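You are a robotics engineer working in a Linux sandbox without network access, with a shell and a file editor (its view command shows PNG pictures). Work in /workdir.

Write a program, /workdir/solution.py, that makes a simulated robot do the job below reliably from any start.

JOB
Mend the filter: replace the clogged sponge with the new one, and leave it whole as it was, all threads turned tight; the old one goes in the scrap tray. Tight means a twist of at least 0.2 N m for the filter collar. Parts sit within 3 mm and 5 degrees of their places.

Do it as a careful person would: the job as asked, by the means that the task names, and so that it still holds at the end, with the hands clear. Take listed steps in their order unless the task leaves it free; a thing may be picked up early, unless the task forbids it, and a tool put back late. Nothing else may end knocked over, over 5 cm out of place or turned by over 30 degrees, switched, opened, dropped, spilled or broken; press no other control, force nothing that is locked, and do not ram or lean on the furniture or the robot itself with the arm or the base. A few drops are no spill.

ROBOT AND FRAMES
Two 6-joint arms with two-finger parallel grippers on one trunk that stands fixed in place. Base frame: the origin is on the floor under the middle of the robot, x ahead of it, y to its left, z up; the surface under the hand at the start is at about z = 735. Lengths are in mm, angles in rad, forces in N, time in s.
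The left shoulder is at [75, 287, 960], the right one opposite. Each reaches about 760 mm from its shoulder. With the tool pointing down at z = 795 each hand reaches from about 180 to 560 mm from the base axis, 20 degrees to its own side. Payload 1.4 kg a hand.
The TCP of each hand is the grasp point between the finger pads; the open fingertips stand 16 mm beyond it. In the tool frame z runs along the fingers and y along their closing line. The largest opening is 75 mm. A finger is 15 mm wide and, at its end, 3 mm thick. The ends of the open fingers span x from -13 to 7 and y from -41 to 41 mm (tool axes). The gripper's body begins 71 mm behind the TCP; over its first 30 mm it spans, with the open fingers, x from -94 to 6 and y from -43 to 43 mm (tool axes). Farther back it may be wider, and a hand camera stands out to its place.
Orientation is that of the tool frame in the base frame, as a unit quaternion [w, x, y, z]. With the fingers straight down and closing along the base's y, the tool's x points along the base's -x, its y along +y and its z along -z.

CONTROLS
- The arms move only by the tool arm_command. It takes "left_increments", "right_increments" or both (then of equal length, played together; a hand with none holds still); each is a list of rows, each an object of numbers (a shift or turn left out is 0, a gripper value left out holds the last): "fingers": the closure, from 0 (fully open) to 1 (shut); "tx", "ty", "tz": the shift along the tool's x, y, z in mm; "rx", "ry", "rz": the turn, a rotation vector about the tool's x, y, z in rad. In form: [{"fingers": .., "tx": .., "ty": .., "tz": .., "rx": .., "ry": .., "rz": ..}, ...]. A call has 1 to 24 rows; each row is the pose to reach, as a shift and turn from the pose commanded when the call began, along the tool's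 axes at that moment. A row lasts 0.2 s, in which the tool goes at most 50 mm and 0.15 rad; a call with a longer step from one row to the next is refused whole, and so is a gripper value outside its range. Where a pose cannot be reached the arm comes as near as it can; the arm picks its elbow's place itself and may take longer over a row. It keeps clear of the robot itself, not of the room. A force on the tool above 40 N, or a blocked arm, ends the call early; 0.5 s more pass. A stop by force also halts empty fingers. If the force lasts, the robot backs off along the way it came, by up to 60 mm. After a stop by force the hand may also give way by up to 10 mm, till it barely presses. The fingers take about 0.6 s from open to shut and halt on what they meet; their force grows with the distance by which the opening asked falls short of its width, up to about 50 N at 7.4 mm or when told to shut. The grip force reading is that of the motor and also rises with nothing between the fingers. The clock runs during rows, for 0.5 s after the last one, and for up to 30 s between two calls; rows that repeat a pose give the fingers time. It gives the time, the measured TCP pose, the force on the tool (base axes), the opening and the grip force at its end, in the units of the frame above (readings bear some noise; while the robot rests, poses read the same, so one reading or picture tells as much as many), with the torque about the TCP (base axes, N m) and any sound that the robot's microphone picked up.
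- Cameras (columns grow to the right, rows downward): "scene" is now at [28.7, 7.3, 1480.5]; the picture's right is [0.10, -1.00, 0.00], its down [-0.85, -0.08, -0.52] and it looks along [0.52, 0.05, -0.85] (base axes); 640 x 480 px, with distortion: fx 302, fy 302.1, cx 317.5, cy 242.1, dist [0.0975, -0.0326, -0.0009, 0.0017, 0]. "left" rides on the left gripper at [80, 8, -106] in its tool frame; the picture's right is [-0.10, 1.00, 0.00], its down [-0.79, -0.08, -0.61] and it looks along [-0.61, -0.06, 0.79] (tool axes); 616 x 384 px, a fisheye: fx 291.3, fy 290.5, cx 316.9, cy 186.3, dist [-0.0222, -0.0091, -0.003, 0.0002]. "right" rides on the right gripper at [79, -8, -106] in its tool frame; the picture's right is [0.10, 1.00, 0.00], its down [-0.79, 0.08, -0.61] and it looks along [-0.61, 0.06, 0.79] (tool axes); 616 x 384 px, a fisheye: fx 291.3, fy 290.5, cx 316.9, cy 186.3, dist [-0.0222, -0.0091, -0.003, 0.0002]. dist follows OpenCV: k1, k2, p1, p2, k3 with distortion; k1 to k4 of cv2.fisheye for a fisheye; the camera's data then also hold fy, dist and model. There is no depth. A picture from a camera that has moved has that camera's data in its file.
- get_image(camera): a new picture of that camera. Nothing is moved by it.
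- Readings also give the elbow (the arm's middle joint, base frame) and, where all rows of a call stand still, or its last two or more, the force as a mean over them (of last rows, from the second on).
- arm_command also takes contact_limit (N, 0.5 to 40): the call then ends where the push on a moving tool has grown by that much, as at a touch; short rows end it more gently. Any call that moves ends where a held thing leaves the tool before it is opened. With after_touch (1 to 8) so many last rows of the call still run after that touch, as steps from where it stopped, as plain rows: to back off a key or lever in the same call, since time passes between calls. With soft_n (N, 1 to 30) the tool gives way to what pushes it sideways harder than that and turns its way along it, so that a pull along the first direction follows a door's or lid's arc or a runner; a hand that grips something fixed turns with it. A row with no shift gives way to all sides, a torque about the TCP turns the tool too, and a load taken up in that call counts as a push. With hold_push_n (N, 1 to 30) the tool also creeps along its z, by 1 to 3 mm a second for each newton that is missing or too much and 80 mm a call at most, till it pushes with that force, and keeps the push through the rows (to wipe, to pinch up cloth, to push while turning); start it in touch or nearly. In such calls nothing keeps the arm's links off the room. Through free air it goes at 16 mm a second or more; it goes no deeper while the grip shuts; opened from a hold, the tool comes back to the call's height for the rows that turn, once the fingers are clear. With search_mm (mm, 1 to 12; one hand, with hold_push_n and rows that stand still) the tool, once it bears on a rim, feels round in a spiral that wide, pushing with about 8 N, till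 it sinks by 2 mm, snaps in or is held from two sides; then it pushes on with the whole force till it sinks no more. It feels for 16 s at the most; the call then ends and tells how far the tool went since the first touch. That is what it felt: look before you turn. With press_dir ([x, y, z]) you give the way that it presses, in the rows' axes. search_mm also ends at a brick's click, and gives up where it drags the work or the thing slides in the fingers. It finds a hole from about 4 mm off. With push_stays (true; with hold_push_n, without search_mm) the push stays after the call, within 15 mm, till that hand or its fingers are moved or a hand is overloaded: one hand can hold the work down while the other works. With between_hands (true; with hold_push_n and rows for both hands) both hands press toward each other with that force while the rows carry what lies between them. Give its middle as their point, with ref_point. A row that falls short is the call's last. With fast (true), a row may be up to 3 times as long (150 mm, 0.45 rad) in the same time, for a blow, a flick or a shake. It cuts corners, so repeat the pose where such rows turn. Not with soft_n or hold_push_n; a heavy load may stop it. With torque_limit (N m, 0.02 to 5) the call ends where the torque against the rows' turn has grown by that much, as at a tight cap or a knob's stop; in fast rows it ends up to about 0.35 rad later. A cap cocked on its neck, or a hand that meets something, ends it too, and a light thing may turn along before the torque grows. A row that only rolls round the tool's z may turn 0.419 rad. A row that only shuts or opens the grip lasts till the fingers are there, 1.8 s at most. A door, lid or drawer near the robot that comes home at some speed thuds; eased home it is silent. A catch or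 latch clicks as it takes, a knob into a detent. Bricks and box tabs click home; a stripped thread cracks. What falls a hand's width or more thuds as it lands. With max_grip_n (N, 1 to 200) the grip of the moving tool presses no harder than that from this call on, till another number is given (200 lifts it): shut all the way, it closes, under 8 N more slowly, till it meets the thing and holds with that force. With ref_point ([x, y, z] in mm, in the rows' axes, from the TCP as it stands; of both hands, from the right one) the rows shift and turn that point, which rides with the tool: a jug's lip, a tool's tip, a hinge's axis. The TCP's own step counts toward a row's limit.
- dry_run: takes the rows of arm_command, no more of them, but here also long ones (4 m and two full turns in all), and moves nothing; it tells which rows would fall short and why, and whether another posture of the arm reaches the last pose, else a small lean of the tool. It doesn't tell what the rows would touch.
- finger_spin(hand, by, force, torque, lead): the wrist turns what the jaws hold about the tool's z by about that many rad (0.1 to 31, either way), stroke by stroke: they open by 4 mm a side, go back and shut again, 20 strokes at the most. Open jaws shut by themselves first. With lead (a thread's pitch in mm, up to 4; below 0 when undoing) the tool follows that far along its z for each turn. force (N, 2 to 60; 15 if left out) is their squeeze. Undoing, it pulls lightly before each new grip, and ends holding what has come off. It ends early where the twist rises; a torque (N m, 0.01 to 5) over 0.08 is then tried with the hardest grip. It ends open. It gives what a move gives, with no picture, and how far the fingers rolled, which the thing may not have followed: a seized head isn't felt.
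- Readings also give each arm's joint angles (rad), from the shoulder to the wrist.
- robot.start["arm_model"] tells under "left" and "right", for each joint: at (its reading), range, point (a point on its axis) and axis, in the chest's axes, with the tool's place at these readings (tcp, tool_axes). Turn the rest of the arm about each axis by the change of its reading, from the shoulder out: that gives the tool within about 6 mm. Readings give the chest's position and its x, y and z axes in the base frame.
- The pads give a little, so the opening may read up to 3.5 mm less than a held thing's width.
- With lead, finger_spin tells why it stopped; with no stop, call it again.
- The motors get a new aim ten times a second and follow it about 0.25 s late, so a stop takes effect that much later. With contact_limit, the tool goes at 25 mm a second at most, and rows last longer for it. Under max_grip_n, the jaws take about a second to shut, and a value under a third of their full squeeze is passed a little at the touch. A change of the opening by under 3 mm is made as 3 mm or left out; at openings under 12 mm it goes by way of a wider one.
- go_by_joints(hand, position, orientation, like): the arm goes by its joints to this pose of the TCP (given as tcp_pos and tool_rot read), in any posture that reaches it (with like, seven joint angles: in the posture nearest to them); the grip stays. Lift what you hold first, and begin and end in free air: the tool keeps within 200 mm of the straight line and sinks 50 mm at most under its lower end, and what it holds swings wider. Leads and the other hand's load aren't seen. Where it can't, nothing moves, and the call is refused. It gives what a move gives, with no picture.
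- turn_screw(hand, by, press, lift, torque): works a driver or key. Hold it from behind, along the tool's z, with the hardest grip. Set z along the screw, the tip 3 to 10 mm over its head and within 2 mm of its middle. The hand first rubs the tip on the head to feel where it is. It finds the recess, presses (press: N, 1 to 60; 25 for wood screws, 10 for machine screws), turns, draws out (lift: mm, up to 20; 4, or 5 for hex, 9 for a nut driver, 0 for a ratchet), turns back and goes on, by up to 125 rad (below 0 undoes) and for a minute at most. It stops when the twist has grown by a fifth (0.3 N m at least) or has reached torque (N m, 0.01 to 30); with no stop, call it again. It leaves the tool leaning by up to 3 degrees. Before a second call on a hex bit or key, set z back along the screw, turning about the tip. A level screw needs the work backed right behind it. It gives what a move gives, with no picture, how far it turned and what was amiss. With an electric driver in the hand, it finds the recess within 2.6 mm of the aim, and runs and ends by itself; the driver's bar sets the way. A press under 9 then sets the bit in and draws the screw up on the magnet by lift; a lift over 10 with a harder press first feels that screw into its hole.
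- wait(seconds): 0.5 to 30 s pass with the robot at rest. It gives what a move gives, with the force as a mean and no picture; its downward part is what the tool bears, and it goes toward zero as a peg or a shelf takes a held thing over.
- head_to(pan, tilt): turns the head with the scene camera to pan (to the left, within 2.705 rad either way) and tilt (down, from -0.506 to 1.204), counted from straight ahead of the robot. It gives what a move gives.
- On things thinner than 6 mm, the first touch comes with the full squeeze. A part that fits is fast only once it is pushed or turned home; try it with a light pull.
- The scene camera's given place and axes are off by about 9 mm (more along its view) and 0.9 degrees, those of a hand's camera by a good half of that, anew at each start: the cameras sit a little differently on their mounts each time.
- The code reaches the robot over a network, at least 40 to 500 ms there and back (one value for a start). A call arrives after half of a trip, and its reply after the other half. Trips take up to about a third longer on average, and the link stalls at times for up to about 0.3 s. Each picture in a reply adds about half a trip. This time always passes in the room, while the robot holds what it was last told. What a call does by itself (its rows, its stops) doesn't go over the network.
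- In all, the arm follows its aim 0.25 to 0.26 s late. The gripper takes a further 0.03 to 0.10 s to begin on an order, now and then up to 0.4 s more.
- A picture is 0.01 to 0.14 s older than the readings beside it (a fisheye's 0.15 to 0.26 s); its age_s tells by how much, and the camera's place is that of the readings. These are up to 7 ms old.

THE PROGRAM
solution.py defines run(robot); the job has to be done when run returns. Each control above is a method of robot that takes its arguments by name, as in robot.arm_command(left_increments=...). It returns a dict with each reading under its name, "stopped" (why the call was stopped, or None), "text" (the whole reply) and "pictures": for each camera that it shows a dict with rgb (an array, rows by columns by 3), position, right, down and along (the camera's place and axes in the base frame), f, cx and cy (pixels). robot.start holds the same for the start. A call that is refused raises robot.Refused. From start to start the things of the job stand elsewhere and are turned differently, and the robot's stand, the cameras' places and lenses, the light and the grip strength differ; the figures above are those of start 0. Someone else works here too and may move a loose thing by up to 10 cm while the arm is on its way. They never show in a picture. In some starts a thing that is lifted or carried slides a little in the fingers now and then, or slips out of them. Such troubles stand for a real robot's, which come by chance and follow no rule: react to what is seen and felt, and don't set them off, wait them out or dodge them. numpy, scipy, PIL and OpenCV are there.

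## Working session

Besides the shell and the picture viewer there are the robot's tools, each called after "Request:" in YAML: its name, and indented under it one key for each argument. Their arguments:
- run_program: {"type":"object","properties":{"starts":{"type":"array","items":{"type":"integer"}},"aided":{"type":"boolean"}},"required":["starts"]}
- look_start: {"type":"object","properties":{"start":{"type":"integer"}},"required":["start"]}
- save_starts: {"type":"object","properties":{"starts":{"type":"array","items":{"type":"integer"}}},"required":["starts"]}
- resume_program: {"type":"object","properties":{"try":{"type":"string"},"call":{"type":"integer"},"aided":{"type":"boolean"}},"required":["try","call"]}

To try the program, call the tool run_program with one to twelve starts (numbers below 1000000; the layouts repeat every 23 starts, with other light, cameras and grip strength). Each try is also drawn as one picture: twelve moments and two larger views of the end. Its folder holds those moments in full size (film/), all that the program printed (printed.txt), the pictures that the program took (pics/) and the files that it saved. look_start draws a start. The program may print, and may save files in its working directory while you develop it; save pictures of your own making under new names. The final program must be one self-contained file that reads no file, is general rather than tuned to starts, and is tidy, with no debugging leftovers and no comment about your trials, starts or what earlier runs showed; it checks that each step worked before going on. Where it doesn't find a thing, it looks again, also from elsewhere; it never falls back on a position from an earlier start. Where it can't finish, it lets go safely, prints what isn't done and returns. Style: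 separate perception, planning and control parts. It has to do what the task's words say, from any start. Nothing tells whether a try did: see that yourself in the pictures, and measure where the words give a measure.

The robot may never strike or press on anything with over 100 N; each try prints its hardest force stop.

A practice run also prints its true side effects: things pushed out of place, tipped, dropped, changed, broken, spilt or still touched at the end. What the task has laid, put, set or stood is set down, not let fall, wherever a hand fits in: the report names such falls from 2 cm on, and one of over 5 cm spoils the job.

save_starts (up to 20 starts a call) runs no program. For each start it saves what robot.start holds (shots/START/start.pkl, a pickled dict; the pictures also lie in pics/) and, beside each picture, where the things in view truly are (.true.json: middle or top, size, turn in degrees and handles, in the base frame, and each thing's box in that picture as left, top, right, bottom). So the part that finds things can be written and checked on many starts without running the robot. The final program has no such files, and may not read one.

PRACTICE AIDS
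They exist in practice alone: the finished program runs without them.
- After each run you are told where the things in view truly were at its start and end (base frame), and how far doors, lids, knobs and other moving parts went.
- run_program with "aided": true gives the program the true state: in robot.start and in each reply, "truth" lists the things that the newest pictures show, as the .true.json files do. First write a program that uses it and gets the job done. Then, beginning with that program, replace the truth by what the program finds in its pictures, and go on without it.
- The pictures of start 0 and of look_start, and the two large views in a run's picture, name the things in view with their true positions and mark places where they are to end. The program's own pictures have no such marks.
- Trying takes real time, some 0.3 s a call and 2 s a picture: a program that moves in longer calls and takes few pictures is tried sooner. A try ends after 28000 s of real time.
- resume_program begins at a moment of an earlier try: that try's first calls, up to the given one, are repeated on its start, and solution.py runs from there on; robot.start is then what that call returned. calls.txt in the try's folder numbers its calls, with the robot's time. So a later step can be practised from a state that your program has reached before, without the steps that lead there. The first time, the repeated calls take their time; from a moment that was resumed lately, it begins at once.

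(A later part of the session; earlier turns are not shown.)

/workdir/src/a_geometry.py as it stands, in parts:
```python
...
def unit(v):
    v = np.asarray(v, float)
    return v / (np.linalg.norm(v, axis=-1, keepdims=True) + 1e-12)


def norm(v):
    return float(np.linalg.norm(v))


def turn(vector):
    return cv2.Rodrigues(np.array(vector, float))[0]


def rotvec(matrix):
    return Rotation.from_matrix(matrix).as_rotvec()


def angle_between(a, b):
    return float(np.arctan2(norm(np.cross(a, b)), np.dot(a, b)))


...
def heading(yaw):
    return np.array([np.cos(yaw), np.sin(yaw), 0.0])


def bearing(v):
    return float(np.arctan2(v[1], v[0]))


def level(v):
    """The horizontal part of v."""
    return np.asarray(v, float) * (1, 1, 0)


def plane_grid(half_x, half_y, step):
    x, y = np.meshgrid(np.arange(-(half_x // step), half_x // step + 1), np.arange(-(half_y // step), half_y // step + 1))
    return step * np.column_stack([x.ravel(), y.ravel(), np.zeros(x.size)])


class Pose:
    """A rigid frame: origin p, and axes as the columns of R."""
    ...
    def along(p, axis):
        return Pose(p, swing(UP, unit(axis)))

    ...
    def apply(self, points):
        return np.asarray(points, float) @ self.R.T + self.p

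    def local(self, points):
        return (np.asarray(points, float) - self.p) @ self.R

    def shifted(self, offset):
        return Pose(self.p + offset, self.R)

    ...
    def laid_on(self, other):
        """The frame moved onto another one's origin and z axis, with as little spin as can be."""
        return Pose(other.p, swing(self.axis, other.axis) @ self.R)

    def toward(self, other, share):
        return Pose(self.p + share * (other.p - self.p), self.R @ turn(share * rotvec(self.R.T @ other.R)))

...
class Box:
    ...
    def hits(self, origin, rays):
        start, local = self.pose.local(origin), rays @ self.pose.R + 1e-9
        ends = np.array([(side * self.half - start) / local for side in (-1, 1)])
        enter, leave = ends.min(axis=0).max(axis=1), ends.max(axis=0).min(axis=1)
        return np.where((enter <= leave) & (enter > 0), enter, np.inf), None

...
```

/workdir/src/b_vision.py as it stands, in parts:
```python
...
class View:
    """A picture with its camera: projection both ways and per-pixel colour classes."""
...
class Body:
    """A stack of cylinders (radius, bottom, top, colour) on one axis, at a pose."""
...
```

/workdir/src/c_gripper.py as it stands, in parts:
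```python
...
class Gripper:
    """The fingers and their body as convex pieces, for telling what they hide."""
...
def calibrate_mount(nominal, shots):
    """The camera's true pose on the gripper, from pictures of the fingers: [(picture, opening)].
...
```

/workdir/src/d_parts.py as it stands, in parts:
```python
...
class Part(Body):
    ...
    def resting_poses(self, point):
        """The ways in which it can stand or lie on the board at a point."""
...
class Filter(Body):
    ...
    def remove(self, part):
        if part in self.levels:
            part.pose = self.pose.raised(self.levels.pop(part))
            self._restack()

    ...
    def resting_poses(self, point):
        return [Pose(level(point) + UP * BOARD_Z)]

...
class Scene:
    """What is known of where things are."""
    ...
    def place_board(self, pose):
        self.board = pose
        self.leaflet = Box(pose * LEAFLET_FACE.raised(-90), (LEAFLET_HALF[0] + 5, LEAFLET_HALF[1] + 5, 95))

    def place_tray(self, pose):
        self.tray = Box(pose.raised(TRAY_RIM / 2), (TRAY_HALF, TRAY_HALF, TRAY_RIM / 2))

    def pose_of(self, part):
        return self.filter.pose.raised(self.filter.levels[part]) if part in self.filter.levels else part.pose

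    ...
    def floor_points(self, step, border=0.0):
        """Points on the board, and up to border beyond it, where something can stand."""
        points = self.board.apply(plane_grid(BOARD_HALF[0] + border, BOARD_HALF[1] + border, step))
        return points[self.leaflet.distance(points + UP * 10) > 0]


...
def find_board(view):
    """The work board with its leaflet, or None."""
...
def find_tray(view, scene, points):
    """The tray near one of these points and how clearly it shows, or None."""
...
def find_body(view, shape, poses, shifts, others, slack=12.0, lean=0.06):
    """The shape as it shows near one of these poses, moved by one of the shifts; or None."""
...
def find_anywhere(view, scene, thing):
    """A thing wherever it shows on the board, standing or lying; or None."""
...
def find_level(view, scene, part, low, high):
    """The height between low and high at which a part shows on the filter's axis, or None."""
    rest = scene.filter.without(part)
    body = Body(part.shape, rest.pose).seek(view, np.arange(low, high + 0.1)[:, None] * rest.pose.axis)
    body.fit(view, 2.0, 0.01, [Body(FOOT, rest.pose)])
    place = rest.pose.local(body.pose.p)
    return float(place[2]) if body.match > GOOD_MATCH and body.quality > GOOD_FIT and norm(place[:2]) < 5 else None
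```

```bash
cd /workdir && rm src/e_arm.py src/f_room.py && cat > src/e_planning.py <<'EOF'


# =============================================================================
# Planning: postures, grips and routes
# =============================================================================

class Trouble(Exception):
    """A step went wrong in a way that another attempt may mend."""


REST = np.array([-0.55, -0.25, 1.75, 1.4, 1.57, 0.0])  # folded, and swung out of the other arm's way
STIFFNESS = np.array([80.0, 80.0, 80.0, 10.0, 10.0, 10.0])  # N m of torque to a rad by which a joint's command leads
ROOM = 32.0  # clearance that is wanted round an arm
HOLD_RADIUS = 45.0  # where on the foot's disc the second hand presses


def tool_frame(position, yaw, tilt=0.0, tilt_yaw=None):
    """The tool pointing down with its body toward yaw, its fingers then swung by tilt toward tilt_yaw."""
    upright = turn(UP * yaw) @ np.diag([-1.0, 1.0, -1.0])
    return Pose(position, turn(heading((yaw if tilt_yaw is None else tilt_yaw) - np.pi / 2) * tilt) @ upright)


def grip_on(part, tilt):
    """The tool in a part's own frame, holding it."""
    return tool_frame(UP * part.grip_height, 0.0, tilt)


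def beads(start, end, radius, count):
    return [(*point, radius) for point in np.linspace(start, end, count)]


# Spheres (x, y, z, radius) in tool axes; a finger's y counts from its pad.
FINGER_BEADS = np.array(
    [(2, 1.5, 12, 4), (-4, 1.5, 12, 4), (1, 2.5, 3, 5), (-10, 2.5, 3, 5)] + beads((0, 4, -9), (-19, 4, -9), 6, 3)
    + beads((-2, 7, -23), (-28, 7, -23), 8, 3) + beads((-4, 10, -39), (-48, 10, -39), 11, 4)
    + beads((-6, 13, -56), (-88, 13, -56), 14, 5))
HAND_BEADS = np.array(
    [bead for y in (-31, -10, 10, 31) for bead in beads((-6, y, -73), (-92, y, -73), 13, 5)]
    + [(-82, 0, -94, 18)] + beads((-44, 0, -95), (-44, 0, -175), 33, 4)
    + beads((0, 0, -116), (66, 0, -116), 11, 5) + [(86, 0, -113, 22)])


class Kinematics:
    """An arm's chain of joints, from the robot's own description of it."""

    def __init__(self, model, chest):
        self.used = [i for i, (low, high) in enumerate(model["range"]) if high > low]
        self.home = np.array(model["at"])[self.used]
        self.limits = np.array(model["range"])[self.used]
        self.points = chest.apply(np.array(model["point"])[self.used])
        self.axes = unit(np.array(model["axis"])[self.used]) @ chest.R.T
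        self.tool = chest * Pose(model["tcp"], Rotation.from_matrix(np.array(model["tool_axes"]).T).as_matrix())
        self.shoulder = self.points[0]

    def chain(self, q):
        """The tool's pose, and a point on each joint's axis and that axis."""
        R, shift = np.eye(3), np.zeros(3)
        points, axes = np.empty((6, 3)), np.empty((6, 3))
        for i in range(6):
            points[i], axes[i] = R @ self.points[i] + shift, R @ self.axes[i]
            R = R @ turn(self.axes[i] * (q[i] - self.home[i]))
            shift = points[i] - R @ self.points[i]
        return Pose(shift, R) * self.tool, points, axes

    def forward(self, q):
        return self.chain(q)[0]

    def jacobian(self, q):
        """The TCP's shift and the tool's turn for each joint, as columns."""
        tool, points, axes = self.chain(q)
        return np.cross(axes, tool.p - points).T, axes.T

    def inverse(self, pose, seed):
        """Joint angles that come nearest to the pose, and the miss (mm, with 200 mm to a rad)."""
        q = np.array(seed, float)
        for _ in range(30):
            tool, points, axes = self.chain(q)
            miss = np.r_[pose.p - tool.p, 200 * rotvec(pose.R @ tool.R.T)]
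            if norm(miss) < 0.02:
                break
            jacobian = np.vstack([np.cross(axes, tool.p - points).T, 200 * axes.T])
            step = jacobian.T @ np.linalg.solve(jacobian @ jacobian.T + 30 * np.eye(6), miss)
            moved = np.clip(q + step * min(1.0, 0.5 / np.abs(step).max()), *(self.limits + (-0.12, 0.12)).T)
            if np.abs(moved - q).max() < 1e-5:
                break
            q = moved
        return q, norm(miss)

    def spheres(self, q, opening):
        """Spheres (x, y, z, radius) that cover the hand, the wrist and both long links."""
        tool, points, axes = self.chain(q)
        fingers = FINGER_BEADS + (0, opening / 2, 0, 0)
        hand = np.vstack([fingers, fingers * (1, -1, 1, 1), HAND_BEADS])
        hand[:, :3] = tool.apply(hand[:, :3])
        wrist = tool.apply((-44, 0, -168))
        links = (beads(wrist + 58 * axes[4], wrist + 80 * axes[4], 40, 2)
                 + beads(points[3] - 15 * axes[3], points[3] + 15 * axes[3], 38, 2)
                 + beads(points[3], points[2], 42, 7)[1:] + beads(points[2], points[1], 52, 5)[:-1])
        return np.vstack([hand, links])


def sphere_gaps(spheres, others):
    return (cdist(spheres[:, :3], others[:, :3]) - others[:, 3]).min(axis=1) - spheres[:, 3]


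def cheapest(options, failure):
    """Of options that are (cost, choice), the choice that costs least."""
    cost, choice = min(options, key=lambda option: option[0], default=(np.inf, None))
    if np.isinf(cost):
        raise Trouble(failure)
    return choice


class Planner:
    """Chooses arms, grips, places and routes that are in reach and clear of the scene."""

    def __init__(self, scene, arms):
        self.scene, self.arms = scene, arms

    def other(self, arm):
        return self.arms[arm is self.arms[0]]

    def gaps(self, spheres, ignore, other_spheres):
        """The room round each sphere."""
        centres = spheres[:, :3]
        room = np.min([centres[:, 2] - BOARD_Z] + [solid.distance(centres) for solid in self.scene.solids(*ignore)], axis=0)
        return np.minimum(room - spheres[:, 3], sphere_gaps(spheres, other_spheres) - 8)

    def rate(self, arm, tool, opening, ignore=(), seed=None):
        """The cost of a pose with the other arm at rest (inf if it can't be had), and its joint angles."""
        azimuth = arm.azimuth(tool.p)
        q, miss = arm.solve(tool, np.array([-arm.side * azimuth, 0.6, 1.6, 0.7, 1.57, 0]) if seed is None else seed)
        margin = np.minimum(q - arm.kinematics.limits[:, 0], arm.kinematics.limits[:, 1] - q).min()
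        if miss > 1 or margin < 0.06 or q[2] < 0.5:
            return np.inf, q
        spheres = arm.spheres(q, opening)
        gaps = self.gaps(spheres, ignore, self.other(arm).spheres(REST, FULL_OPENING))
        wanted = np.clip(0.25 * np.linalg.norm(spheres[:, :3] - tool.p, axis=1), 2, ROOM)
        shortages = np.array([(0.2 - margin) / 0.1, (1.0 - q[2]) / 0.25, (wanted - gaps).max() / 8])
        return (float((np.maximum(shortages, 0) ** 2).sum()) if gaps.min() > -1 else np.inf), q

    # --- looking ---

    def viewpoints(self, arm, target, thing=None):
        """Rated joint angles from which the hand's camera sees a point."""
        solids, azimuth = self.scene.solids(thing), arm.azimuth(target)
        corners = target + np.array([(0, 0, 0), (30, 0, 0), (-30, 0, 0), (0, 30, 0), (0, -30, 0)])
        for distance, slant, spin in itertools.product((310, 380, 450), (0.6, 0.73, 0.45), (0, -0.5, 0.5, -1, 1, -1.5, 1.5)):
            eye = target + distance * (UP * np.cos(slant) - heading(azimuth + spin) * np.sin(slant))
            tool = tool_frame(eye, azimuth + spin, 0.25)
            cost, q = self.rate(arm, tool.shifted(-tool.R @ arm.mount.p), FULL_OPENING)
            hidden = np.any([solid.hits(eye, unit(corners - eye))[0] < distance - 30 for solid in solids], axis=0)
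            yield cost + 6 * hidden.mean() + distance / 150 + 3 * abs(slant - 0.6) + 0.6 * abs(spin), q

    # --- taking and placing ---

    def stations(self, arm, pose, grip, opening, rise, ignore):
        """Rated frames of a part at a pose, spun about its axis, to hold it by a grip there and rise mm above."""
        if pose.axis[2] > 0.9:
            azimuth = arm.azimuth(pose.p)
            frames = [(abs(spin), Pose.upright(pose.p, azimuth + spin)) for spin in np.arange(-2.4, 2.41, 0.4)]
        else:
            frames = [(0.0, Pose.along(pose.p, pose.axis) * Pose.upright((0, 0, 0), bearing(pose.axis) + spin))
                      for spin in (0, np.pi)]
        for cost, frame in frames:
            low, q = self.rate(arm, frame * grip, opening, ignore)
            if np.isfinite(low):
                yield 0.7 * cost + low + 0.5 * self.rate(arm, (frame * grip).shifted(UP * rise), opening, ignore, q)[0], frame

    def station_cost(self, *arguments):
        return min((cost for cost, _ in self.stations(*arguments)), default=np.inf)

    def pick_arguments(self, part):
        """How far the hand rises over a part that it takes, and what it may come close to."""
        if part in self.scene.filter.levels:
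            return POST_TOP + 12 - self.scene.filter.levels[part], (self.scene.filter,)
        return 55.0, (part,)

    def transfer(self, part, target, tilts):
        """The arm and the grip with which a standing part is best taken and brought to a target.

        The target is the filter, the tray, or None for any free place on the board.
        """
        options = []
        for arm, tilt in itertools.product(self.arms, tilts):
            grip = grip_on(part, tilt)
            cost = self.station_cost(arm, self.scene.pose_of(part), grip, FULL_OPENING, *self.pick_arguments(part))
            if target is self.scene.filter:
                cost += self.station_cost(arm, target.pose.raised(part.seat), grip, FULL_OPENING,
                                          POST_TOP + 20 - part.seat, (target, part))
            elif target is not None:
                cost += self.station_cost(arm, self.tray_place(arm), grip, FULL_OPENING, 45, (target, part))
            options.append((cost + 4 * abs(tilt - tilts[0]), (arm, grip)))
        return cheapest(options, f"no hand can bring the {part.name} to its place")

    def tray_place(self, arm):
        middle = level(self.scene.tray.pose.p) + UP * (BOARD_Z + TRAY_FLOOR)
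        way = level(middle - arm.kinematics.shoulder)
        return Pose(middle - unit(way) * np.clip(norm(way) - 560, 0, 14))

    def free_places(self, arm, part, count=10):
        """Rated poses on the board to stand a part, well away from all else."""
        points = self.scene.floor_points(20.0, -45.0)
        room = np.min([solid.distance(points + UP * height) for solid in self.scene.solids(part) for height in (5, 140)],
                      axis=0)
        reach = np.linalg.norm(level(points - arm.kinematics.shoulder), axis=1)
        way = np.linalg.norm(points - self.scene.filter.pose.p, axis=1)
        cost = (np.maximum(105 - room, 0) / 22) ** 2 + (np.abs(reach - 370) / 110) ** 2 + way / 250
        return [(cost[i], Pose(points[i])) for i in np.argsort(cost)[:3 * count:3]]

    def parking(self, arm, part, grip, count=10):
        """Rated frames in which a part, held by a grip, can be stood on the board."""
        return [(cost + extra, frame) for cost, place in self.free_places(arm, part, count)
                for extra, frame in self.stations(arm, place, grip, FULL_OPENING, 50, (part,))]

    def erection(self, part):
        """The arm, the frame and the grip with which a lying part can be taken and stood up."""
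        poses = [part.pose] + [Pose.along(part.pose.apply(UP * part.height), -part.pose.axis)] * part.reversible
        options = []
        for arm, tilt, share in itertools.product(self.arms, np.arange(-1.0, 1.01, 0.1), (1.0, 0.75)):
            if abs(tilt) < 0.5:
                continue
            grip = tool_frame(UP * part.grip_height * share, 0.0, tilt)
            picks = [option for pose in poses for option in self.stations(arm, pose, grip, FULL_OPENING, 55, (part,))]
            cost, frame = min(picks, key=lambda option: option[0], default=(np.inf, None))
            if np.isfinite(cost):
                cost += min((extra for extra, _ in self.parking(arm, part, grip, 3)), default=np.inf)
                options.append((cost + 2 * (1 - share), (arm, frame, grip)))
        return cheapest(options, f"no hand can stand the {part.name} up")

    # --- work on the filter ---

    @staticmethod
    def softness(arm, q):
        """How far the command has to lead the TCP for each newton of upright force (mm)."""
        shifts, _ = arm.kinematics.jacobian(q + arm.offset)
        return norm(shifts @ arm.straining(UP, q))

    def holds(self, arm):
        """Rated poses, in the foot's frame, with the shut fingertips on the foot's disc."""
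        foot = self.scene.filter
        azimuth = arm.azimuth(foot.pose.p)
        stack = Body(foot.shape[1:], foot.pose)
        for side, lean, skew, spin in itertools.product(np.arange(-1.8, 1.81, 0.45), (0.42, 0.55, 0.68), (-0.65, 0, 0.65),
                                                        np.arange(-1.6, 1.61, 0.8)):
            tip = UP * FOOT[0][2] - heading(azimuth + side) * HOLD_RADIUS
            hold = tool_frame(tip, azimuth + spin, lean, azimuth + side + skew).raised(-TIP_REACH)
            cost, q = self.rate(arm, hold.shifted(foot.pose.p), 0.0, (foot,))
            if np.isfinite(cost):
                spheres = arm.spheres(q, 0.0)
                gaps = stack.distance(spheres[:, :3]) - spheres[:, 3]
                wanted = np.clip(0.2 * np.linalg.norm(spheres[:, :3] - foot.pose.p - tip, axis=1), 4, 14)
                if gaps.min() > 3:
                    yield cost + self.softness(arm, q) + max((wanted - gaps).max() / 3, 0) ** 2, hold, q

    def pulls(self, arm):
        """Rated frames and grips for pulling the tube off."""
        tube = self.scene.tube
        for tilt in (0.16, 0.3, 0.45):
            grip = grip_on(tube, tilt)
            for cost, frame in self.stations(arm, self.scene.pose_of(tube), grip, 45.0, 60, (self.scene.filter,)):
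                q = self.rate(arm, frame * grip, 45.0)[1]
                yield cost + self.softness(arm, q), frame, grip, q

    def tug(self, holders, shunned):
        """For pulling the tube: the holding arm and its pose on the foot, and the pulling arm's frame and grip."""
        options = []
        for holder in holders:
            puller = self.other(holder)
            holds = sorted(self.holds(holder), key=lambda option: option[0])[:60]
            pulls = sorted(self.pulls(puller), key=lambda option: option[0])[:12]
            holding = [np.vstack([holder.spheres(q + holder.straining(-UP * push, q), 0.0) for push in (0, 25)])
                       for _, _, q in holds]
            for pull_cost, frame, grip, q in pulls:
                pulling = np.vstack([puller.spheres(q + puller.straining(UP * pull, q), 45.0) for pull in (0, 35)])
                for (hold_cost, hold, _), spheres in zip(holds, holding):
                    gap = sphere_gaps(spheres, pulling).min()
                    again = sum(arm is holder and hold.gap(tried)[1] < 0.4 for arm, tried in shunned)
                    cost = pull_cost + hold_cost + max((ROOM - gap) / 10, 0) ** 2 + 3 * again
                    options.append((cost if gap > 5 else np.inf, (holder, hold, frame, grip)))
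        return cheapest(options, "the two hands can't both get at the filter")

    def strokes(self, arms, grips=None):
        """For turning the collar: the arm, its grip, and the yaws between which it can sweep."""
        collar, foot = self.scene.collar, self.scene.filter
        spins, options = np.arange(-1.75, 1.76, 0.25), []
        for arm, grip in itertools.product(arms, grips or [grip_on(collar, tilt) for tilt in (0.25, 0.12, 0.36)]):
            yaws = arm.azimuth(foot.pose.p) + spins
            costs = [self.rate(arm, Pose.upright(foot.pose.p + UP * (collar.seat + 2), yaw) * grip, 62.0, (foot, collar))[0]
                     for yaw in yaws]
            for first, last in itertools.combinations(range(len(spins)), 2):
                if last - first >= 5:
                    cost = max(costs[first:last + 1]) + 16 / (yaws[last] - yaws[first]) + 8 * abs(grip.axis[0] - 0.25)
                    options.append((cost, (arm, grip, yaws[first], yaws[last])))
        return cheapest(options, "no hand can turn the collar")

    # --- routes ---

    def detours(self, arm, q):
        """Ways out of a posture: up, folding the arm, or both."""
        def fold(q, share):
            return q + share * np.r_[0, (REST - q)[1:]]

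        ways = [[], [fold(q, 0.4)], [fold(q, 1.0)]]
        for rise in (60, 130):
            raised, miss = arm.solve(arm.pose_at(q).shifted(UP * rise), q)
            limits = arm.kinematics.limits
            if miss < 1 and raised[2] > 0.5 and (raised > limits[:, 0] + 0.04).all() and (raised < limits[:, 1] - 0.04).all():
                ways += [[raised], [raised, fold(raised, 0.6)]]
        return ways

    def route(self, arm, goal, opening):
        """Joint angles, a row apart, from where the arm is to a goal."""
        other = self.other(arm)
        other_spheres = np.vstack([other.spheres(q, other.opening) for q in (other.q, other.q + other.lead)])

        def room(q):
            return self.gaps(arm.spheres(q, opening), (), other_spheres).min()

        def rows(corners):
            path = [corners[0]]
            for start, end in zip(corners, corners[1:]):
                shift, angle = arm.pose_at(start).gap(arm.pose_at(end))
                path += list(np.linspace(start, end, int(max(shift / 34, angle / 0.11, np.abs(end - start).max() / 0.12)) + 2)[1:])
            return path

        ends = [(arm.pose_at(q).p, room(q)) for q in (arm.q, goal)]
        paths = sorted((rows([arm.q] + out + back[::-1] + [goal])
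                        for out in self.detours(arm, arm.q) for back in self.detours(arm, goal)), key=len)
        best, least = paths[0], np.inf
        for path in paths:
            shortage = 0.0
            for q in path[1:-1]:
                tcp = arm.pose_at(q).p
                wanted = min([ROOM] + [gap - 1 + 0.15 * norm(tcp - end) for end, gap in ends])
                shortage = max(shortage, wanted - room(q))
                if shortage >= least:
                    break
            if shortage < least:
                best, least = path, shortage
            if least <= 0:
                break
        return best[1:]
EOF
cat > src/f_arm.py <<'EOF'


# =============================================================================
# Control: the arms
# =============================================================================

# How far each joint's command has to lead before friction lets it follow (rad).
DEAD_BAND = np.array([0.008, 0.021, 0.022, 0.022, 0.016, 0.014])
SENSES = np.array(list(itertools.product((-1, 1), repeat=6)))
ROW_SHIFT, ROW_TURN, MAX_ROWS = 45.0, 0.14, 24


class Stopped(Trouble):
    """The robot ended a move early."""


class Link:
    """The robot's controls, keeping the newest readings."""

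    def __init__(self, robot):
        self.robot = robot
        self.readings = dict(robot.start)
        self.sounds = ""
        self.arms = (Arm(self, "left"), Arm(self, "right"))

    def call(self, control, **arguments):
        try:
            reply = getattr(self.robot, control)(**arguments)
        except self.robot.Refused as refusal:
            raise Trouble(f"{control} was refused: {refusal}") from refusal
        self.readings.update(reply)
        self.sounds += " ".join(re.findall(r"heard:.*", reply["text"]))
        if "time" in reply:
            for arm in self.arms:
                arm.read()
        return reply

    def picture(self, camera):
        return self.call("get_image", camera=camera)["pictures"][camera]

    def play(self, plans, fingers=None, **options):
        """Command the joint angles that plans gives for each arm, in turn."""
        arms, spaced = list(plans), []
        last = np.array([arm.q + arm.lead for arm in arms])
        for command in np.stack([plans[arm] for arm in arms], axis=1):
            steps = [arm.kinematics.forward(a).gap(arm.kinematics.forward(b)) for arm, a, b in zip(arms, last, command)]
            count = int(1.1 * np.max(np.array(steps) / (ROW_SHIFT, ROW_TURN))) + 1
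            spaced += list(np.linspace(last, command, count + 1)[1:])
            last = command
        for part in np.array_split(spaced, (len(spaced) - 1) // MAX_ROWS + 1):
            rows = {f"{arm.name}_increments": arm.rows(part[:, i], fingers) for i, arm in enumerate(arms)}
            reply = self.call("arm_command", **rows, **options)
            short = re.search(r"as far as the arm can: row (\d+)", reply["text"])
            for i, arm in enumerate(arms):
                arm.lead = part[int(short.group(1)) - 1 if short else -1, i] - arm.q
            if reply["stopped"]:
                for arm in self.arms:
                    arm.lead = np.zeros(6)
                raise Stopped(reply["stopped"])
            if short:
                raise Stopped("a pose was out of reach")


class Arm:
    """One arm: calibrated poses, and moves that make up for its joints' friction."""

    def __init__(self, link, name):
        start = link.robot.start
        self.link, self.name = link, name
        self.side = 1 if name == "left" else -1
        chest = Pose(start["chest position"], np.array(start["chest axes"]).T)
        self.kinematics = Kinematics(start["arm_model"][name], chest)
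        self.offset = np.zeros(6)  # true joint angles minus read ones
        self.shift = np.zeros(3)  # from the arm's own reckoning to the scene's frame
        self.lead = np.zeros(6)  # commanded joint angles minus read ones
        self.load = self.grip = None  # the part that it carries, and the tool in that part's frame
        self.q = None
        self.read()
        picture = start["pictures"][name]
        axes = np.column_stack([picture["right"], picture["down"], picture["along"]])
        self.nominal_mount = self.tool.inverse() * Pose(picture["position"], Rotation.from_matrix(axes).as_matrix())
        self.mount = self.nominal_mount
        self.finger_shots = [(picture, self.opening)]
        self.sightings = []

    # --- state ---

    def read(self):
        readings = self.link.readings
        w, x, y, z = readings[f"{self.name}_tool_rot"]
        tool = Pose(readings[f"{self.name}_tcp_pos"], Rotation.from_quat([x, y, z, w]).as_matrix())
        q = self.kinematics.inverse(tool, np.array(readings[f"{self.name}_joint angles"])[self.kinematics.used])[0]
        if self.q is not None:
            self.lead = self.lead - (q - self.q)
        self.q = q
        self.opening = float(readings[f"{self.name}_grip_width"])
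        self.torque = np.array(readings[f"{self.name}_ft_torque"])

    def pose_at(self, q):
        return self.kinematics.forward(q + self.offset).shifted(self.shift)

    @property
    def tool(self):
        return self.pose_at(self.q)

    @property
    def load_pose(self):
        return self.tool * self.grip.inverse()

    def azimuth(self, point):
        return bearing(point - self.kinematics.shoulder)

    def solve(self, pose, seed=None):
        """Read joint angles that put the tool at this pose, and by how much they miss it."""
        q, miss = self.kinematics.inverse(pose.shifted(-self.shift), (self.q if seed is None else seed) + self.offset)
        return q - self.offset, miss

    def spheres(self, q, opening):
        """Spheres that cover the arm and its load."""
        spheres = self.kinematics.spheres(q + self.offset, opening) + (*self.shift, 0)
        if not self.load:
            return spheres
        rims = [UP * height + radius * heading(yaw) for radius, low, high, _ in self.load.shape
                for height in (low, high) for yaw in np.arange(0, 6.2, np.pi / 4)]
        points = (self.pose_at(q) * self.grip.inverse()).apply(rims + [(0, 0, 0)])
        return np.vstack([spheres, np.column_stack([points, np.zeros(len(points))])])

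    def straining(self, force, q):
        """The lead of each joint that makes the tool exert a force (N)."""
        return force @ self.kinematics.jacobian(q + self.offset)[0] / 1000 / STIFFNESS

    # --- the hand's camera ---

    def view(self):
        picture = self.link.picture(self.name)
        if len(self.finger_shots) < 3 and self.opening > 70 and not self.load:
            self.finger_shots.append((picture, self.opening))
            mount, found = calibrate_mount(self.nominal_mount, self.finger_shots)
            if found > 0.5:
                self.mount = mount
        tool = self.tool
        return View(picture, tool * self.mount, Gripper(tool, self.opening))

    def calibrate(self, pose, lean_error, height_error):
        """Refine the joint offsets from a thing that was just seen at pose and stands upright on the board.

        Returns its pose as the refined arm sees it.
        """
        in_tool = self.tool.inverse() * pose
        self.sightings = self.sightings[-29:] + [(self.q, in_tool, np.array([lean_error, lean_error, height_error]))]

        def misfit(offset):
            rows = [offset / 0.035]
            for age, (q, seen, error) in enumerate(reversed(self.sightings)):
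                placed = self.kinematics.forward(q + offset) * seen
                rows.append(np.r_[placed.axis[:2], placed.p[2] - BOARD_Z] / error / (1 + 0.15 * age))
            return np.concatenate(rows)

        for _ in range(4 if len(self.sightings) == 1 else 2):
            here = misfit(self.offset)
            jacobian = np.column_stack([(misfit(self.offset + 1e-4 * e) - here) / 1e-4 for e in np.eye(6)])
            weighted = jacobian.T / (1 + (here / 3) ** 2)
            self.offset = self.offset - np.linalg.solve(weighted @ jacobian, weighted @ here)
        return self.tool * in_tool

    # --- motion ---

    def rows(self, commands, fingers):
        """Commanded joint angles as the rows of one call."""
        origin = self.kinematics.forward(self.q + self.lead).inverse()
        rows = []
        for command in commands:
            step = origin * self.kinematics.forward(command)
            row = dict(zip(("tx", "ty", "tz", "rx", "ry", "rz"), map(float, np.r_[step.p, rotvec(step.R)])))
            if fingers is not None:
                row["fingers"] = float(np.clip(1 - fingers / FULL_OPENING, 0, 1))
            rows.append(row)
        return rows

    def play(self, commands, fingers=None, **options):
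        self.link.play({self: commands}, fingers, **options)

    def trace(self, poses):
        """Joint angles for a run of poses."""
        path = [self.q]
        for pose in poses:
            q, miss = self.solve(pose, path[-1])
            if miss > 3:
                raise Trouble(f"the {self.name} hand can't reach its pose")
            path.append(q)
        return path[1:]

    def follow(self, path, fingers=None):
        """Run along these joint angles through free air, leading each joint by its dead band."""
        path = np.vstack([self.q, path])
        lead, commands = np.clip(self.lead, -DEAD_BAND, DEAD_BAND), []
        for i in range(1, len(path)):
            ahead = path[min(i + 1, len(path) - 1)] - path[max(i - 2, 0)]
            lead = np.where(np.abs(ahead) > 0.15 * DEAD_BAND, np.sign(ahead) * DEAD_BAND, lead)
            commands.append(path[i] + lead)
        self.play(commands + [commands[-1]] * 2 + [path[-1] + 0.3 * lead], fingers)

    def move(self, pose, pace=25.0, fingers=None):
        """Go straight to a pose, pace mm to a row."""
        origin = self.tool
        shift, angle = origin.gap(pose)
        shares = np.linspace(0, 1, int(max(shift, 250 * angle) / pace) + 2)[1:]
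        self.follow(self.trace(origin.toward(pose, share) for share in shares), fingers)

    def _descent(self, q):
        """Joint steps for a short way straight down on which every joint slides."""
        shifts, turns = self.kinematics.jacobian(q + self.offset)
        jacobian = np.vstack([shifts, 100 * turns])
        straight = np.linalg.solve(jacobian.T @ jacobian + 300 * np.eye(6), -16 * shifts[2])
        steps = SENSES * np.maximum(SENSES * straight, 1.3 * DEAD_BAND)
        errors = (steps - straight) @ jacobian.T * (1, 1, 0.4, 1, 1, 1)
        return steps[np.linalg.norm(errors, axis=1).argmin()]

    def settle(self, pose, tolerance=1.0):
        """Come down on a pose from a little above, all joints sliding, till the readings agree with it."""
        goal = self.trace([pose])[0]
        step = self._descent(goal)
        band = np.sign(step) * DEAD_BAND
        for _ in range(3):
            shift, angle = self.tool.gap(pose)
            if shift < tolerance and angle < 0.015 * tolerance:
                return
            down = np.linspace(goal - step - band, goal + band, 4)
            self.play([down[0], *down, down[-1], down[-1], goal + 0.3 * band])
            if self.tool.p[2] - pose.p[2] < 4:
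                self.lead = 0.3 * band

    def bear(self, path, force, **options):
        """Run along these joint angles while the tool exerts a force."""
        commands = []
        for i, q in enumerate(path):
            ahead = path[min(i + 1, len(path) - 1)] - path[max(i - 1, 0)]
            commands.append(q + np.clip(ahead / 0.3, -DEAD_BAND, DEAD_BAND) + self.straining(force, q))
        self.play(commands + [commands[-1]], **options)

    def relax(self, fingers=None):
        """Take all strain off the joints."""
        self.play([self.q] * 2, fingers)

    def set_fingers(self, opening, squeeze=200.0):
        self.play([self.q + self.lead] * 2, opening, max_grip_n=squeeze)
EOF
cat > src/g_handling.py <<'EOF'


# =============================================================================
# Control: looking, taking and setting down
# =============================================================================

WIDE_REACH = 135.0  # how far from its last place a thing is looked for at first
DRIFT = 14.0  # a thing that shows this near its last place hasn't moved: the arm's reckoning has


class Handler:
    """What both arms can do with any part, with a look before and a check after."""

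    def __init__(self, link):
        self.link, self.arms = link, link.arms
        self.scene = Scene()
        self.planner = Planner(self.scene, self.arms)

    # --- getting about ---

    def fold(self):
        for arm in self.arms:
            for goal in (np.r_[arm.q[0], REST[1:]], REST):
                arm.follow(np.linspace(arm.q, goal, int(np.abs(goal - arm.q).max() / 0.11) + 2)[1:], FULL_OPENING)

    def travel(self, arm, goal, opening=None):
        arm.follow(self.planner.route(arm, goal, max(arm.opening, opening or 0.0)), opening)

    def travel_to(self, arm, tool, opening=None):
        q = self.planner.rate(arm, tool, arm.opening)[1]
        if arm.pose_at(q).gap(tool)[0] > 15:
            raise Trouble(f"the {arm.name} hand can't reach its pose")
        self.travel(arm, np.clip(q, *(arm.kinematics.limits + (0.04, -0.04)).T), opening)

    def rest(self, arm):
        if np.abs(arm.q - REST).max() > 0.1:
            self.travel(arm, REST, None if arm.load else FULL_OPENING)

    def make_way(self, arm):
        self.rest(self.planner.other(arm))

    # --- looking ---

    def survey(self):
        """Find the board and all on it."""
        scene, board = self.scene, None
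        pan, tilt = self.link.readings["head pan, tilt"]
        for turned in (0.0, 0.5, -0.5):
            if turned:
                self.link.call("head_to", pan=pan + turned, tilt=tilt)
            view = View(self.link.picture("scene"))
            board = find_board(view)
            if board:
                break
        if board is None:
            raise Trouble("the work board isn't in sight")
        scene.place_board(board)
        for thing in (scene.filter, scene.new_sponge):
            self.spot(view, thing)
        tray = find_tray(view, scene, scene.floor_points(10.0))[0]
        if tray:
            scene.place_tray(tray)

    def spot(self, view, thing):
        """Note where a thing shows in a picture from afar, if it does."""
        body = find_anywhere(view, self.scene, thing)
        if body:
            sight = body.middle - view.pose.p
            height = BOARD_Z + (body.height / 2 if body.pose.axis[2] > 0.9 else body.radius)
            place = body.pose.shifted(sight * (height - body.middle[2]) / sight[2])
            thing.pose = Pose(level(place.p) + UP * BOARD_Z) if body.pose.axis[2] > 0.9 else place
        return body is not None

    def occluders(self, arm, thing):
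        load = [Body(arm.load.shape, arm.load_pose)] if arm.load else []
        return self.scene.solids(thing, self.scene.tray) + load

    def sight(self, arm, thing, reach=10.0, touched=False, view=None):
        """Measure a thing's pose with a hand's camera. Returns the picture, or None if it doesn't show there."""
        view = view or arm.view()
        others, shifts = self.occluders(arm, thing), plane_grid(reach, reach, 3.0 if reach < 40 else 5.0)
        body = find_body(view, thing.shape, [thing.pose], shifts, others, 12.0 if reach > 12 else 5.0)
        if body is None and reach > 40:
            body = find_body(view, thing.shape, thing.resting_poses(thing.pose.apply(UP * thing.height / 2)), shifts, others)
        if body is None or abs(body.middle[2] - thing.middle[2]) > 45:
            return None
        if body.pose.axis[2] < 0.9:
            thing.pose = body.pose
            return view
        first = not arm.sightings
        seen = arm.calibrate(body.pose, 0.008 if thing is self.scene.filter else 0.03, 1.5)
        pose = Pose(seen.apply(UP * body.seen_height) - UP * body.seen_height)
        error = level(thing.pose.p - pose.p)
        if not touched and thing.standing and norm(error) < (2.8 * DRIFT if first else DRIFT):
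            arm.shift, pose = arm.shift + error, pose.shifted(error)
        thing.pose = pose
        view.pose, view.gripper.pose = arm.tool * arm.mount, arm.tool
        return view

    def resight(self, arm, thing, reach=10.0, touched=False):
        """Measure a thing's pose anew from nearby, looking further afield if it has gone."""
        view = arm.view()
        for width in (reach, WIDE_REACH):
            if self.sight(arm, thing, width, touched, view):
                return view
        raise Trouble(f"the {thing.name} isn't where it was")

    def look_at(self, arm, target, thing=None):
        self.make_way(arm)
        self.travel(arm, cheapest(self.planner.viewpoints(arm, target, thing), "there is no place to look from"),
                    None if arm.load else FULL_OPENING)

    def nearest_arm(self, target, thing=None):
        """The free arm that has the best view of a point."""
        return cheapest([(cost, arm) for arm in self.arms if not arm.load
                         for cost, _ in self.planner.viewpoints(arm, target, thing)], "there is no place to look from")

    def inspect(self, arm, thing):
        """Go and measure a thing, searching for it if it isn't near its last place."""
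        for _ in range(2):
            if thing.pose is not None:
                self.look_at(arm, thing.middle, thing)
                view = self.sight(arm, thing, WIDE_REACH)
                if view:
                    return view
            self.search(thing)
        raise Trouble(f"the {thing.name} can't be made out")

    def outlooks(self):
        """Pictures of the board: by the head's camera, then by the hands' from several places."""
        for arm in self.arms:
            self.rest(arm)
        yield View(self.link.picture("scene"))
        for x, y in ((-130, -150), (-130, 150), (-230, 0), (0, -230), (0, 230), (-250, -250), (-250, 250)):
            target = self.scene.board.apply((x, y, 20))
            try:
                arm = self.nearest_arm(target)
            except Trouble:
                continue
            self.look_at(arm, target)
            yield arm.view()

    def search(self, thing):
        thing.pose = None
        if not any(self.spot(view, thing) for view in self.outlooks()):
            raise Trouble(f"the {thing.name} is nowhere in sight")

    def inspect_tray(self, arm):
        scene = self.scene
        if scene.tray:
            self.look_at(arm, scene.tray.pose.p, scene.tray)
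            if self.sight_tray(arm.view(), WIDE_REACH):
                return
        scene.tray = None
        for view in self.outlooks():
            tray = find_tray(view, scene, scene.floor_points(10.0))[0]
            if tray:
                return scene.place_tray(tray)
        raise Trouble("the scrap tray is nowhere in sight")

    def sight_tray(self, view, reach):
        scene = self.scene
        tray = find_tray(view, scene, plane_grid(reach, reach, 10.0) + level(scene.tray.pose.p) + UP * BOARD_Z)[0]
        if tray:
            scene.place_tray(tray)
        return tray is not None

    # --- taking ---

    def reach_for(self, arm, part, frame, grip, opening):
        """Bring the open fingers round a part, following it if it has moved. Returns the part's frame."""
        scene = self.scene
        host = scene.filter if part in scene.filter.levels else part
        rise = (part.height if frame.axis[2] > 0.9 else 2 * part.radius) + TIP_REACH + 18 - ((frame * grip).p - frame.p)[2]
        self.make_way(arm) if host is part else None
        for _ in range(3):
            was = frame
            self.travel_to(arm, (frame * grip).shifted(UP * rise), opening)
            self.resight(arm, host, 24.0)
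            frame = frame.laid_on(self.facing(part, frame))
            if frame.gap(was)[1] > 0.5 or frame.gap(was)[0] > 45:
                raise Trouble(f"the {part.name} was moved")
            if frame.gap(was)[0] < 15:
                break
        arm.move((frame * grip).shifted(UP * 14), 12.0)
        for _ in range(2):
            arm.settle(frame * grip, 1.5)
            if not self.sight(arm, host, 6.0, touched=True):
                break
            frame = frame.laid_on(self.facing(part, frame))
            if arm.tool.gap(frame * grip)[0] < 2.5:
                break
        return frame

    def facing(self, part, frame):
        """A part's pose, taken from the end that a frame starts at."""
        pose = self.scene.pose_of(part)
        if part.reversible and np.dot(pose.axis, frame.axis) < 0:
            return Pose.along(pose.apply(UP * part.height), -pose.axis)
        return pose

    def clasp(self, arm, part):
        arm.set_fingers(0.0, part.squeeze)
        if abs(arm.opening - part.grip_width) > 9:
            raise Trouble(f"the fingers missed the {part.name}")

    def hold(self, arm, part, frame):
        """Note that a hand now carries a part, which it took at frame."""
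        in_tool = arm.tool.inverse() * frame
        axis = unit(in_tool.axis * (1, 0, 1))
        centred = Pose(in_tool.p * (1, 0, 1), np.column_stack([np.cross((0, 1, 0), axis), (0, 1, 0), axis]))
        self.scene.filter.remove(part)
        self.scene.carried.add(part)
        arm.load, arm.grip = part, centred.inverse()

    def let_go(self, arm, opening=FULL_OPENING):
        arm.set_fingers(opening)
        self.unload(arm)

    def unload(self, arm):
        if arm.load:
            arm.load.pose = arm.load_pose
            self.scene.carried.discard(arm.load)
            arm.load = arm.grip = None

    def check_load(self, arm, view=None):
        """Make sure that a hand still has its part, and note how far that has slid in the fingers."""
        part = arm.load
        if arm.opening < part.grip_width - 12:
            raise Trouble(f"the {part.name} slipped out of the fingers")
        view, was = view or arm.view(), arm.load_pose
        body = Body(part.shape, was).fit(view, 3.0, 0.06)
        if body.quality < 0.55:
            slides = plane_grid(24, 24, 2.0)[:, (0, 2, 1)] @ arm.tool.R.T
            poses = [was.turned(turn(arm.tool.R[:, 1] * pitch), arm.tool.p) for pitch in (0, -0.2, 0.2, -0.4, 0.4)]
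            moved = find_body(view, part.shape, poses, slides, (), 5.0, 0.12)
            body = moved if moved and moved.quality > body.quality + 0.05 else body
        if body.quality < GOOD_FIT:
            return
        if norm(body.pose.p - was.p) > 2.5 or angle_between(body.pose.axis, was.axis) > 0.07:
            self.hold(arm, part, body.pose)

    def take(self, arm, part, grip, frame=None):
        """Pick a part up, from the board or off the post."""
        scene = self.scene
        rise, ignore = self.planner.pick_arguments(part)
        frame = frame or cheapest(self.planner.stations(arm, scene.pose_of(part), grip, FULL_OPENING, rise, ignore),
                                  f"the {part.name} is out of reach")
        frame = self.reach_for(arm, part, frame, grip, min(FULL_OPENING, part.grip_width + 30))
        self.clasp(arm, part)
        self.hold(arm, part, frame)
        arm.move(arm.tool.shifted(UP * rise), 7.0)
        self.check_load(arm)

    def stand_up(self, part):
        """Put a part that lies on the board on its end."""
        arm, frame, grip = self.planner.erection(part)
        self.take(arm, part, grip, frame)
        self.park(arm)

    # --- setting down ---

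    def set_down(self, arm, frame, rise=35.0):
        """Stand the carried part at a frame and draw the hand away."""
        part = arm.load
        self.travel_to(arm, (frame * arm.grip).shifted(UP * rise))
        self.check_load(arm)
        arm.move((frame * arm.grip).shifted(UP * 14), 10.0)
        arm.move((frame * arm.grip).shifted(-UP * 5), 3.0)
        arm.relax()
        self.let_go(arm, min(FULL_OPENING, part.grip_width + 30))
        part.pose = Pose(level(part.pose.p) + UP * frame.p[2])
        arm.move(arm.tool.shifted(UP * (frame.p[2] + part.height + TIP_REACH + 20 - arm.tool.p[2])), 12.0)

    def park(self, arm):
        """Stand the carried part on a free place of the board."""
        part = arm.load
        self.make_way(arm)
        self.set_down(arm, cheapest(self.planner.parking(arm, part, arm.grip), f"there is no room for the {part.name}"))
        self.resight(arm, part, 24.0, touched=True)
EOF
cat > src/h_job.py <<'EOF'


# =============================================================================
# Control: the job
# =============================================================================

ATTEMPTS = 5
HOLD_PUSH = 17.0  # N with which the foot is held down
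STROKE_OPENING = 62.0


class Job(Handler):
    """The steps of the job. Each starts from the state that things are in, so it can be tried again."""

    def __init__(self, link):
        super().__init__(link)
        self.home = None  # where the filter is kept while it is worked on
        self.failed_holds = []

    def run(self):
        steps = (("find the filter", self.find_filter),
                 ("take the lift tube off", self.remove_tube),
                 ("unscrew the collar", self.remove_collar),
                 ("put the clogged sponge in the scrap tray", self.scrap_old_sponge),
                 ("put the new sponge on", self.fit_new_sponge),
                 ("screw the collar on tight", self.fit_collar),
                 ("push the lift tube home", self.fit_tube))
        for number, (_, step) in enumerate(steps):
            trouble = self.attempt(step)
            if trouble:
                print(f"Gave up because {trouble}. Not done: " + "; ".join(name for name, _ in steps[number:]) + ".")
                break
        self.attempt(self.withdraw)

    def attempt(self, step):
        """Try a step till it works. Returns the last trouble if it never does."""
        trouble = None
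        for _ in range(ATTEMPTS):
            try:
                if trouble:
                    self.recover()
                return step()
            except Trouble as error:
                trouble = error
        return trouble

    def recover(self):
        """Get the hands out of whatever they were doing, and find what they have dropped."""
        scene = self.scene
        for arm in sorted(self.arms, key=lambda arm: -arm.tool.p[2]):
            if np.abs(arm.q - REST).max() < 0.1:
                continue
            if arm.load and arm.opening < arm.load.grip_width - 12:
                part = arm.load
                self.unload(arm)
                part.pose = None
            pinching = not arm.load and 5 < arm.opening < 60
            arm.relax()
            if pinching:
                arm.set_fingers(min(FULL_OPENING, arm.opening + 20))
            clear = scene.filter.pose.p[2] + scene.filter.height + 15 if scene.filter.pose else 0.0
            lowest = arm.load_pose.p[2] if arm.load else arm.tool.p[2] - TIP_REACH
            if lowest < clear:
                raised = arm.solve(arm.tool.shifted(UP * min(clear - lowest, 100.0)))[0]
                arm.move(arm.pose_at(raised + np.maximum(0.55 - raised[2], 0) * np.eye(6)[2]), 10.0)
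        for part in scene.parts:
            if part.pose is None and part not in scene.filter.levels and part not in scene.carried:
                self.retrieve(part)

    def retrieve(self, part):
        """Find a part that has been dropped: it may have fallen back on the post."""
        scene = self.scene
        arm = self.nearest_arm(scene.filter.middle, scene.filter)
        height = find_level(self.inspect(arm, scene.filter), scene, part, part.seat - 2, POST_TOP + 2)
        if height is None:
            self.search(part)
        else:
            scene.filter.add(part, height)

    def carrier(self, part):
        return next((arm for arm in self.arms if arm.load is part), None)

    def fetch(self, part, choose):
        """Have a hand hold a loose part upright; choose gives the arm and the grip. Returns that arm."""
        for _ in range(3):
            if self.carrier(part):
                return self.carrier(part)
            if part.pose is None:
                self.search(part)
            if part.standing:
                arm, grip = choose()
                self.inspect(arm, part)
                if part.standing and choose()[0] is arm:
                    self.take(arm, part, choose()[1])
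            else:
                self.inspect(self.nearest_arm(part.middle, part), part)
                if not part.standing:
                    self.stand_up(part)
        if not self.carrier(part):
            raise Trouble(f"the {part.name} couldn't be picked up")
        return self.carrier(part)

    def withdraw(self):
        for arm in self.arms:
            if arm.load:
                self.park(arm)
        for arm in self.arms:
            if self.scene.board:
                self.rest(arm)

    # --- taking the filter apart ---

    def find_filter(self):
        self.fold()
        self.survey()
        if self.scene.filter.pose is None:
            self.search(self.scene.filter)

    def remove_tube(self):
        tube = self.scene.tube
        if tube in self.scene.filter.levels:
            self.pull_tube()
        if self.carrier(tube):
            self.park(self.carrier(tube))

    def pull_tube(self):
        """One hand presses the foot down while the other tugs harder and harder."""
        scene, planner, tube = self.scene, self.planner, self.scene.tube
        holder = planner.tug(self.arms, self.failed_holds)[0]
        puller = planner.other(holder)
        for arm in (puller, holder):
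            self.inspect(arm, scene.filter)
        _, hold, frame, grip = planner.tug([holder], self.failed_holds)
        self.failed_holds.append((holder, hold))
        pressing = self.press_foot(holder, hold)
        frame = self.reach_for(puller, tube, frame.laid_on(scene.pose_of(tube)), grip, 45.0)
        self.clasp(puller, tube)
        gripping, start = puller.q, puller.tool.p[2]
        self.link.sounds = ""
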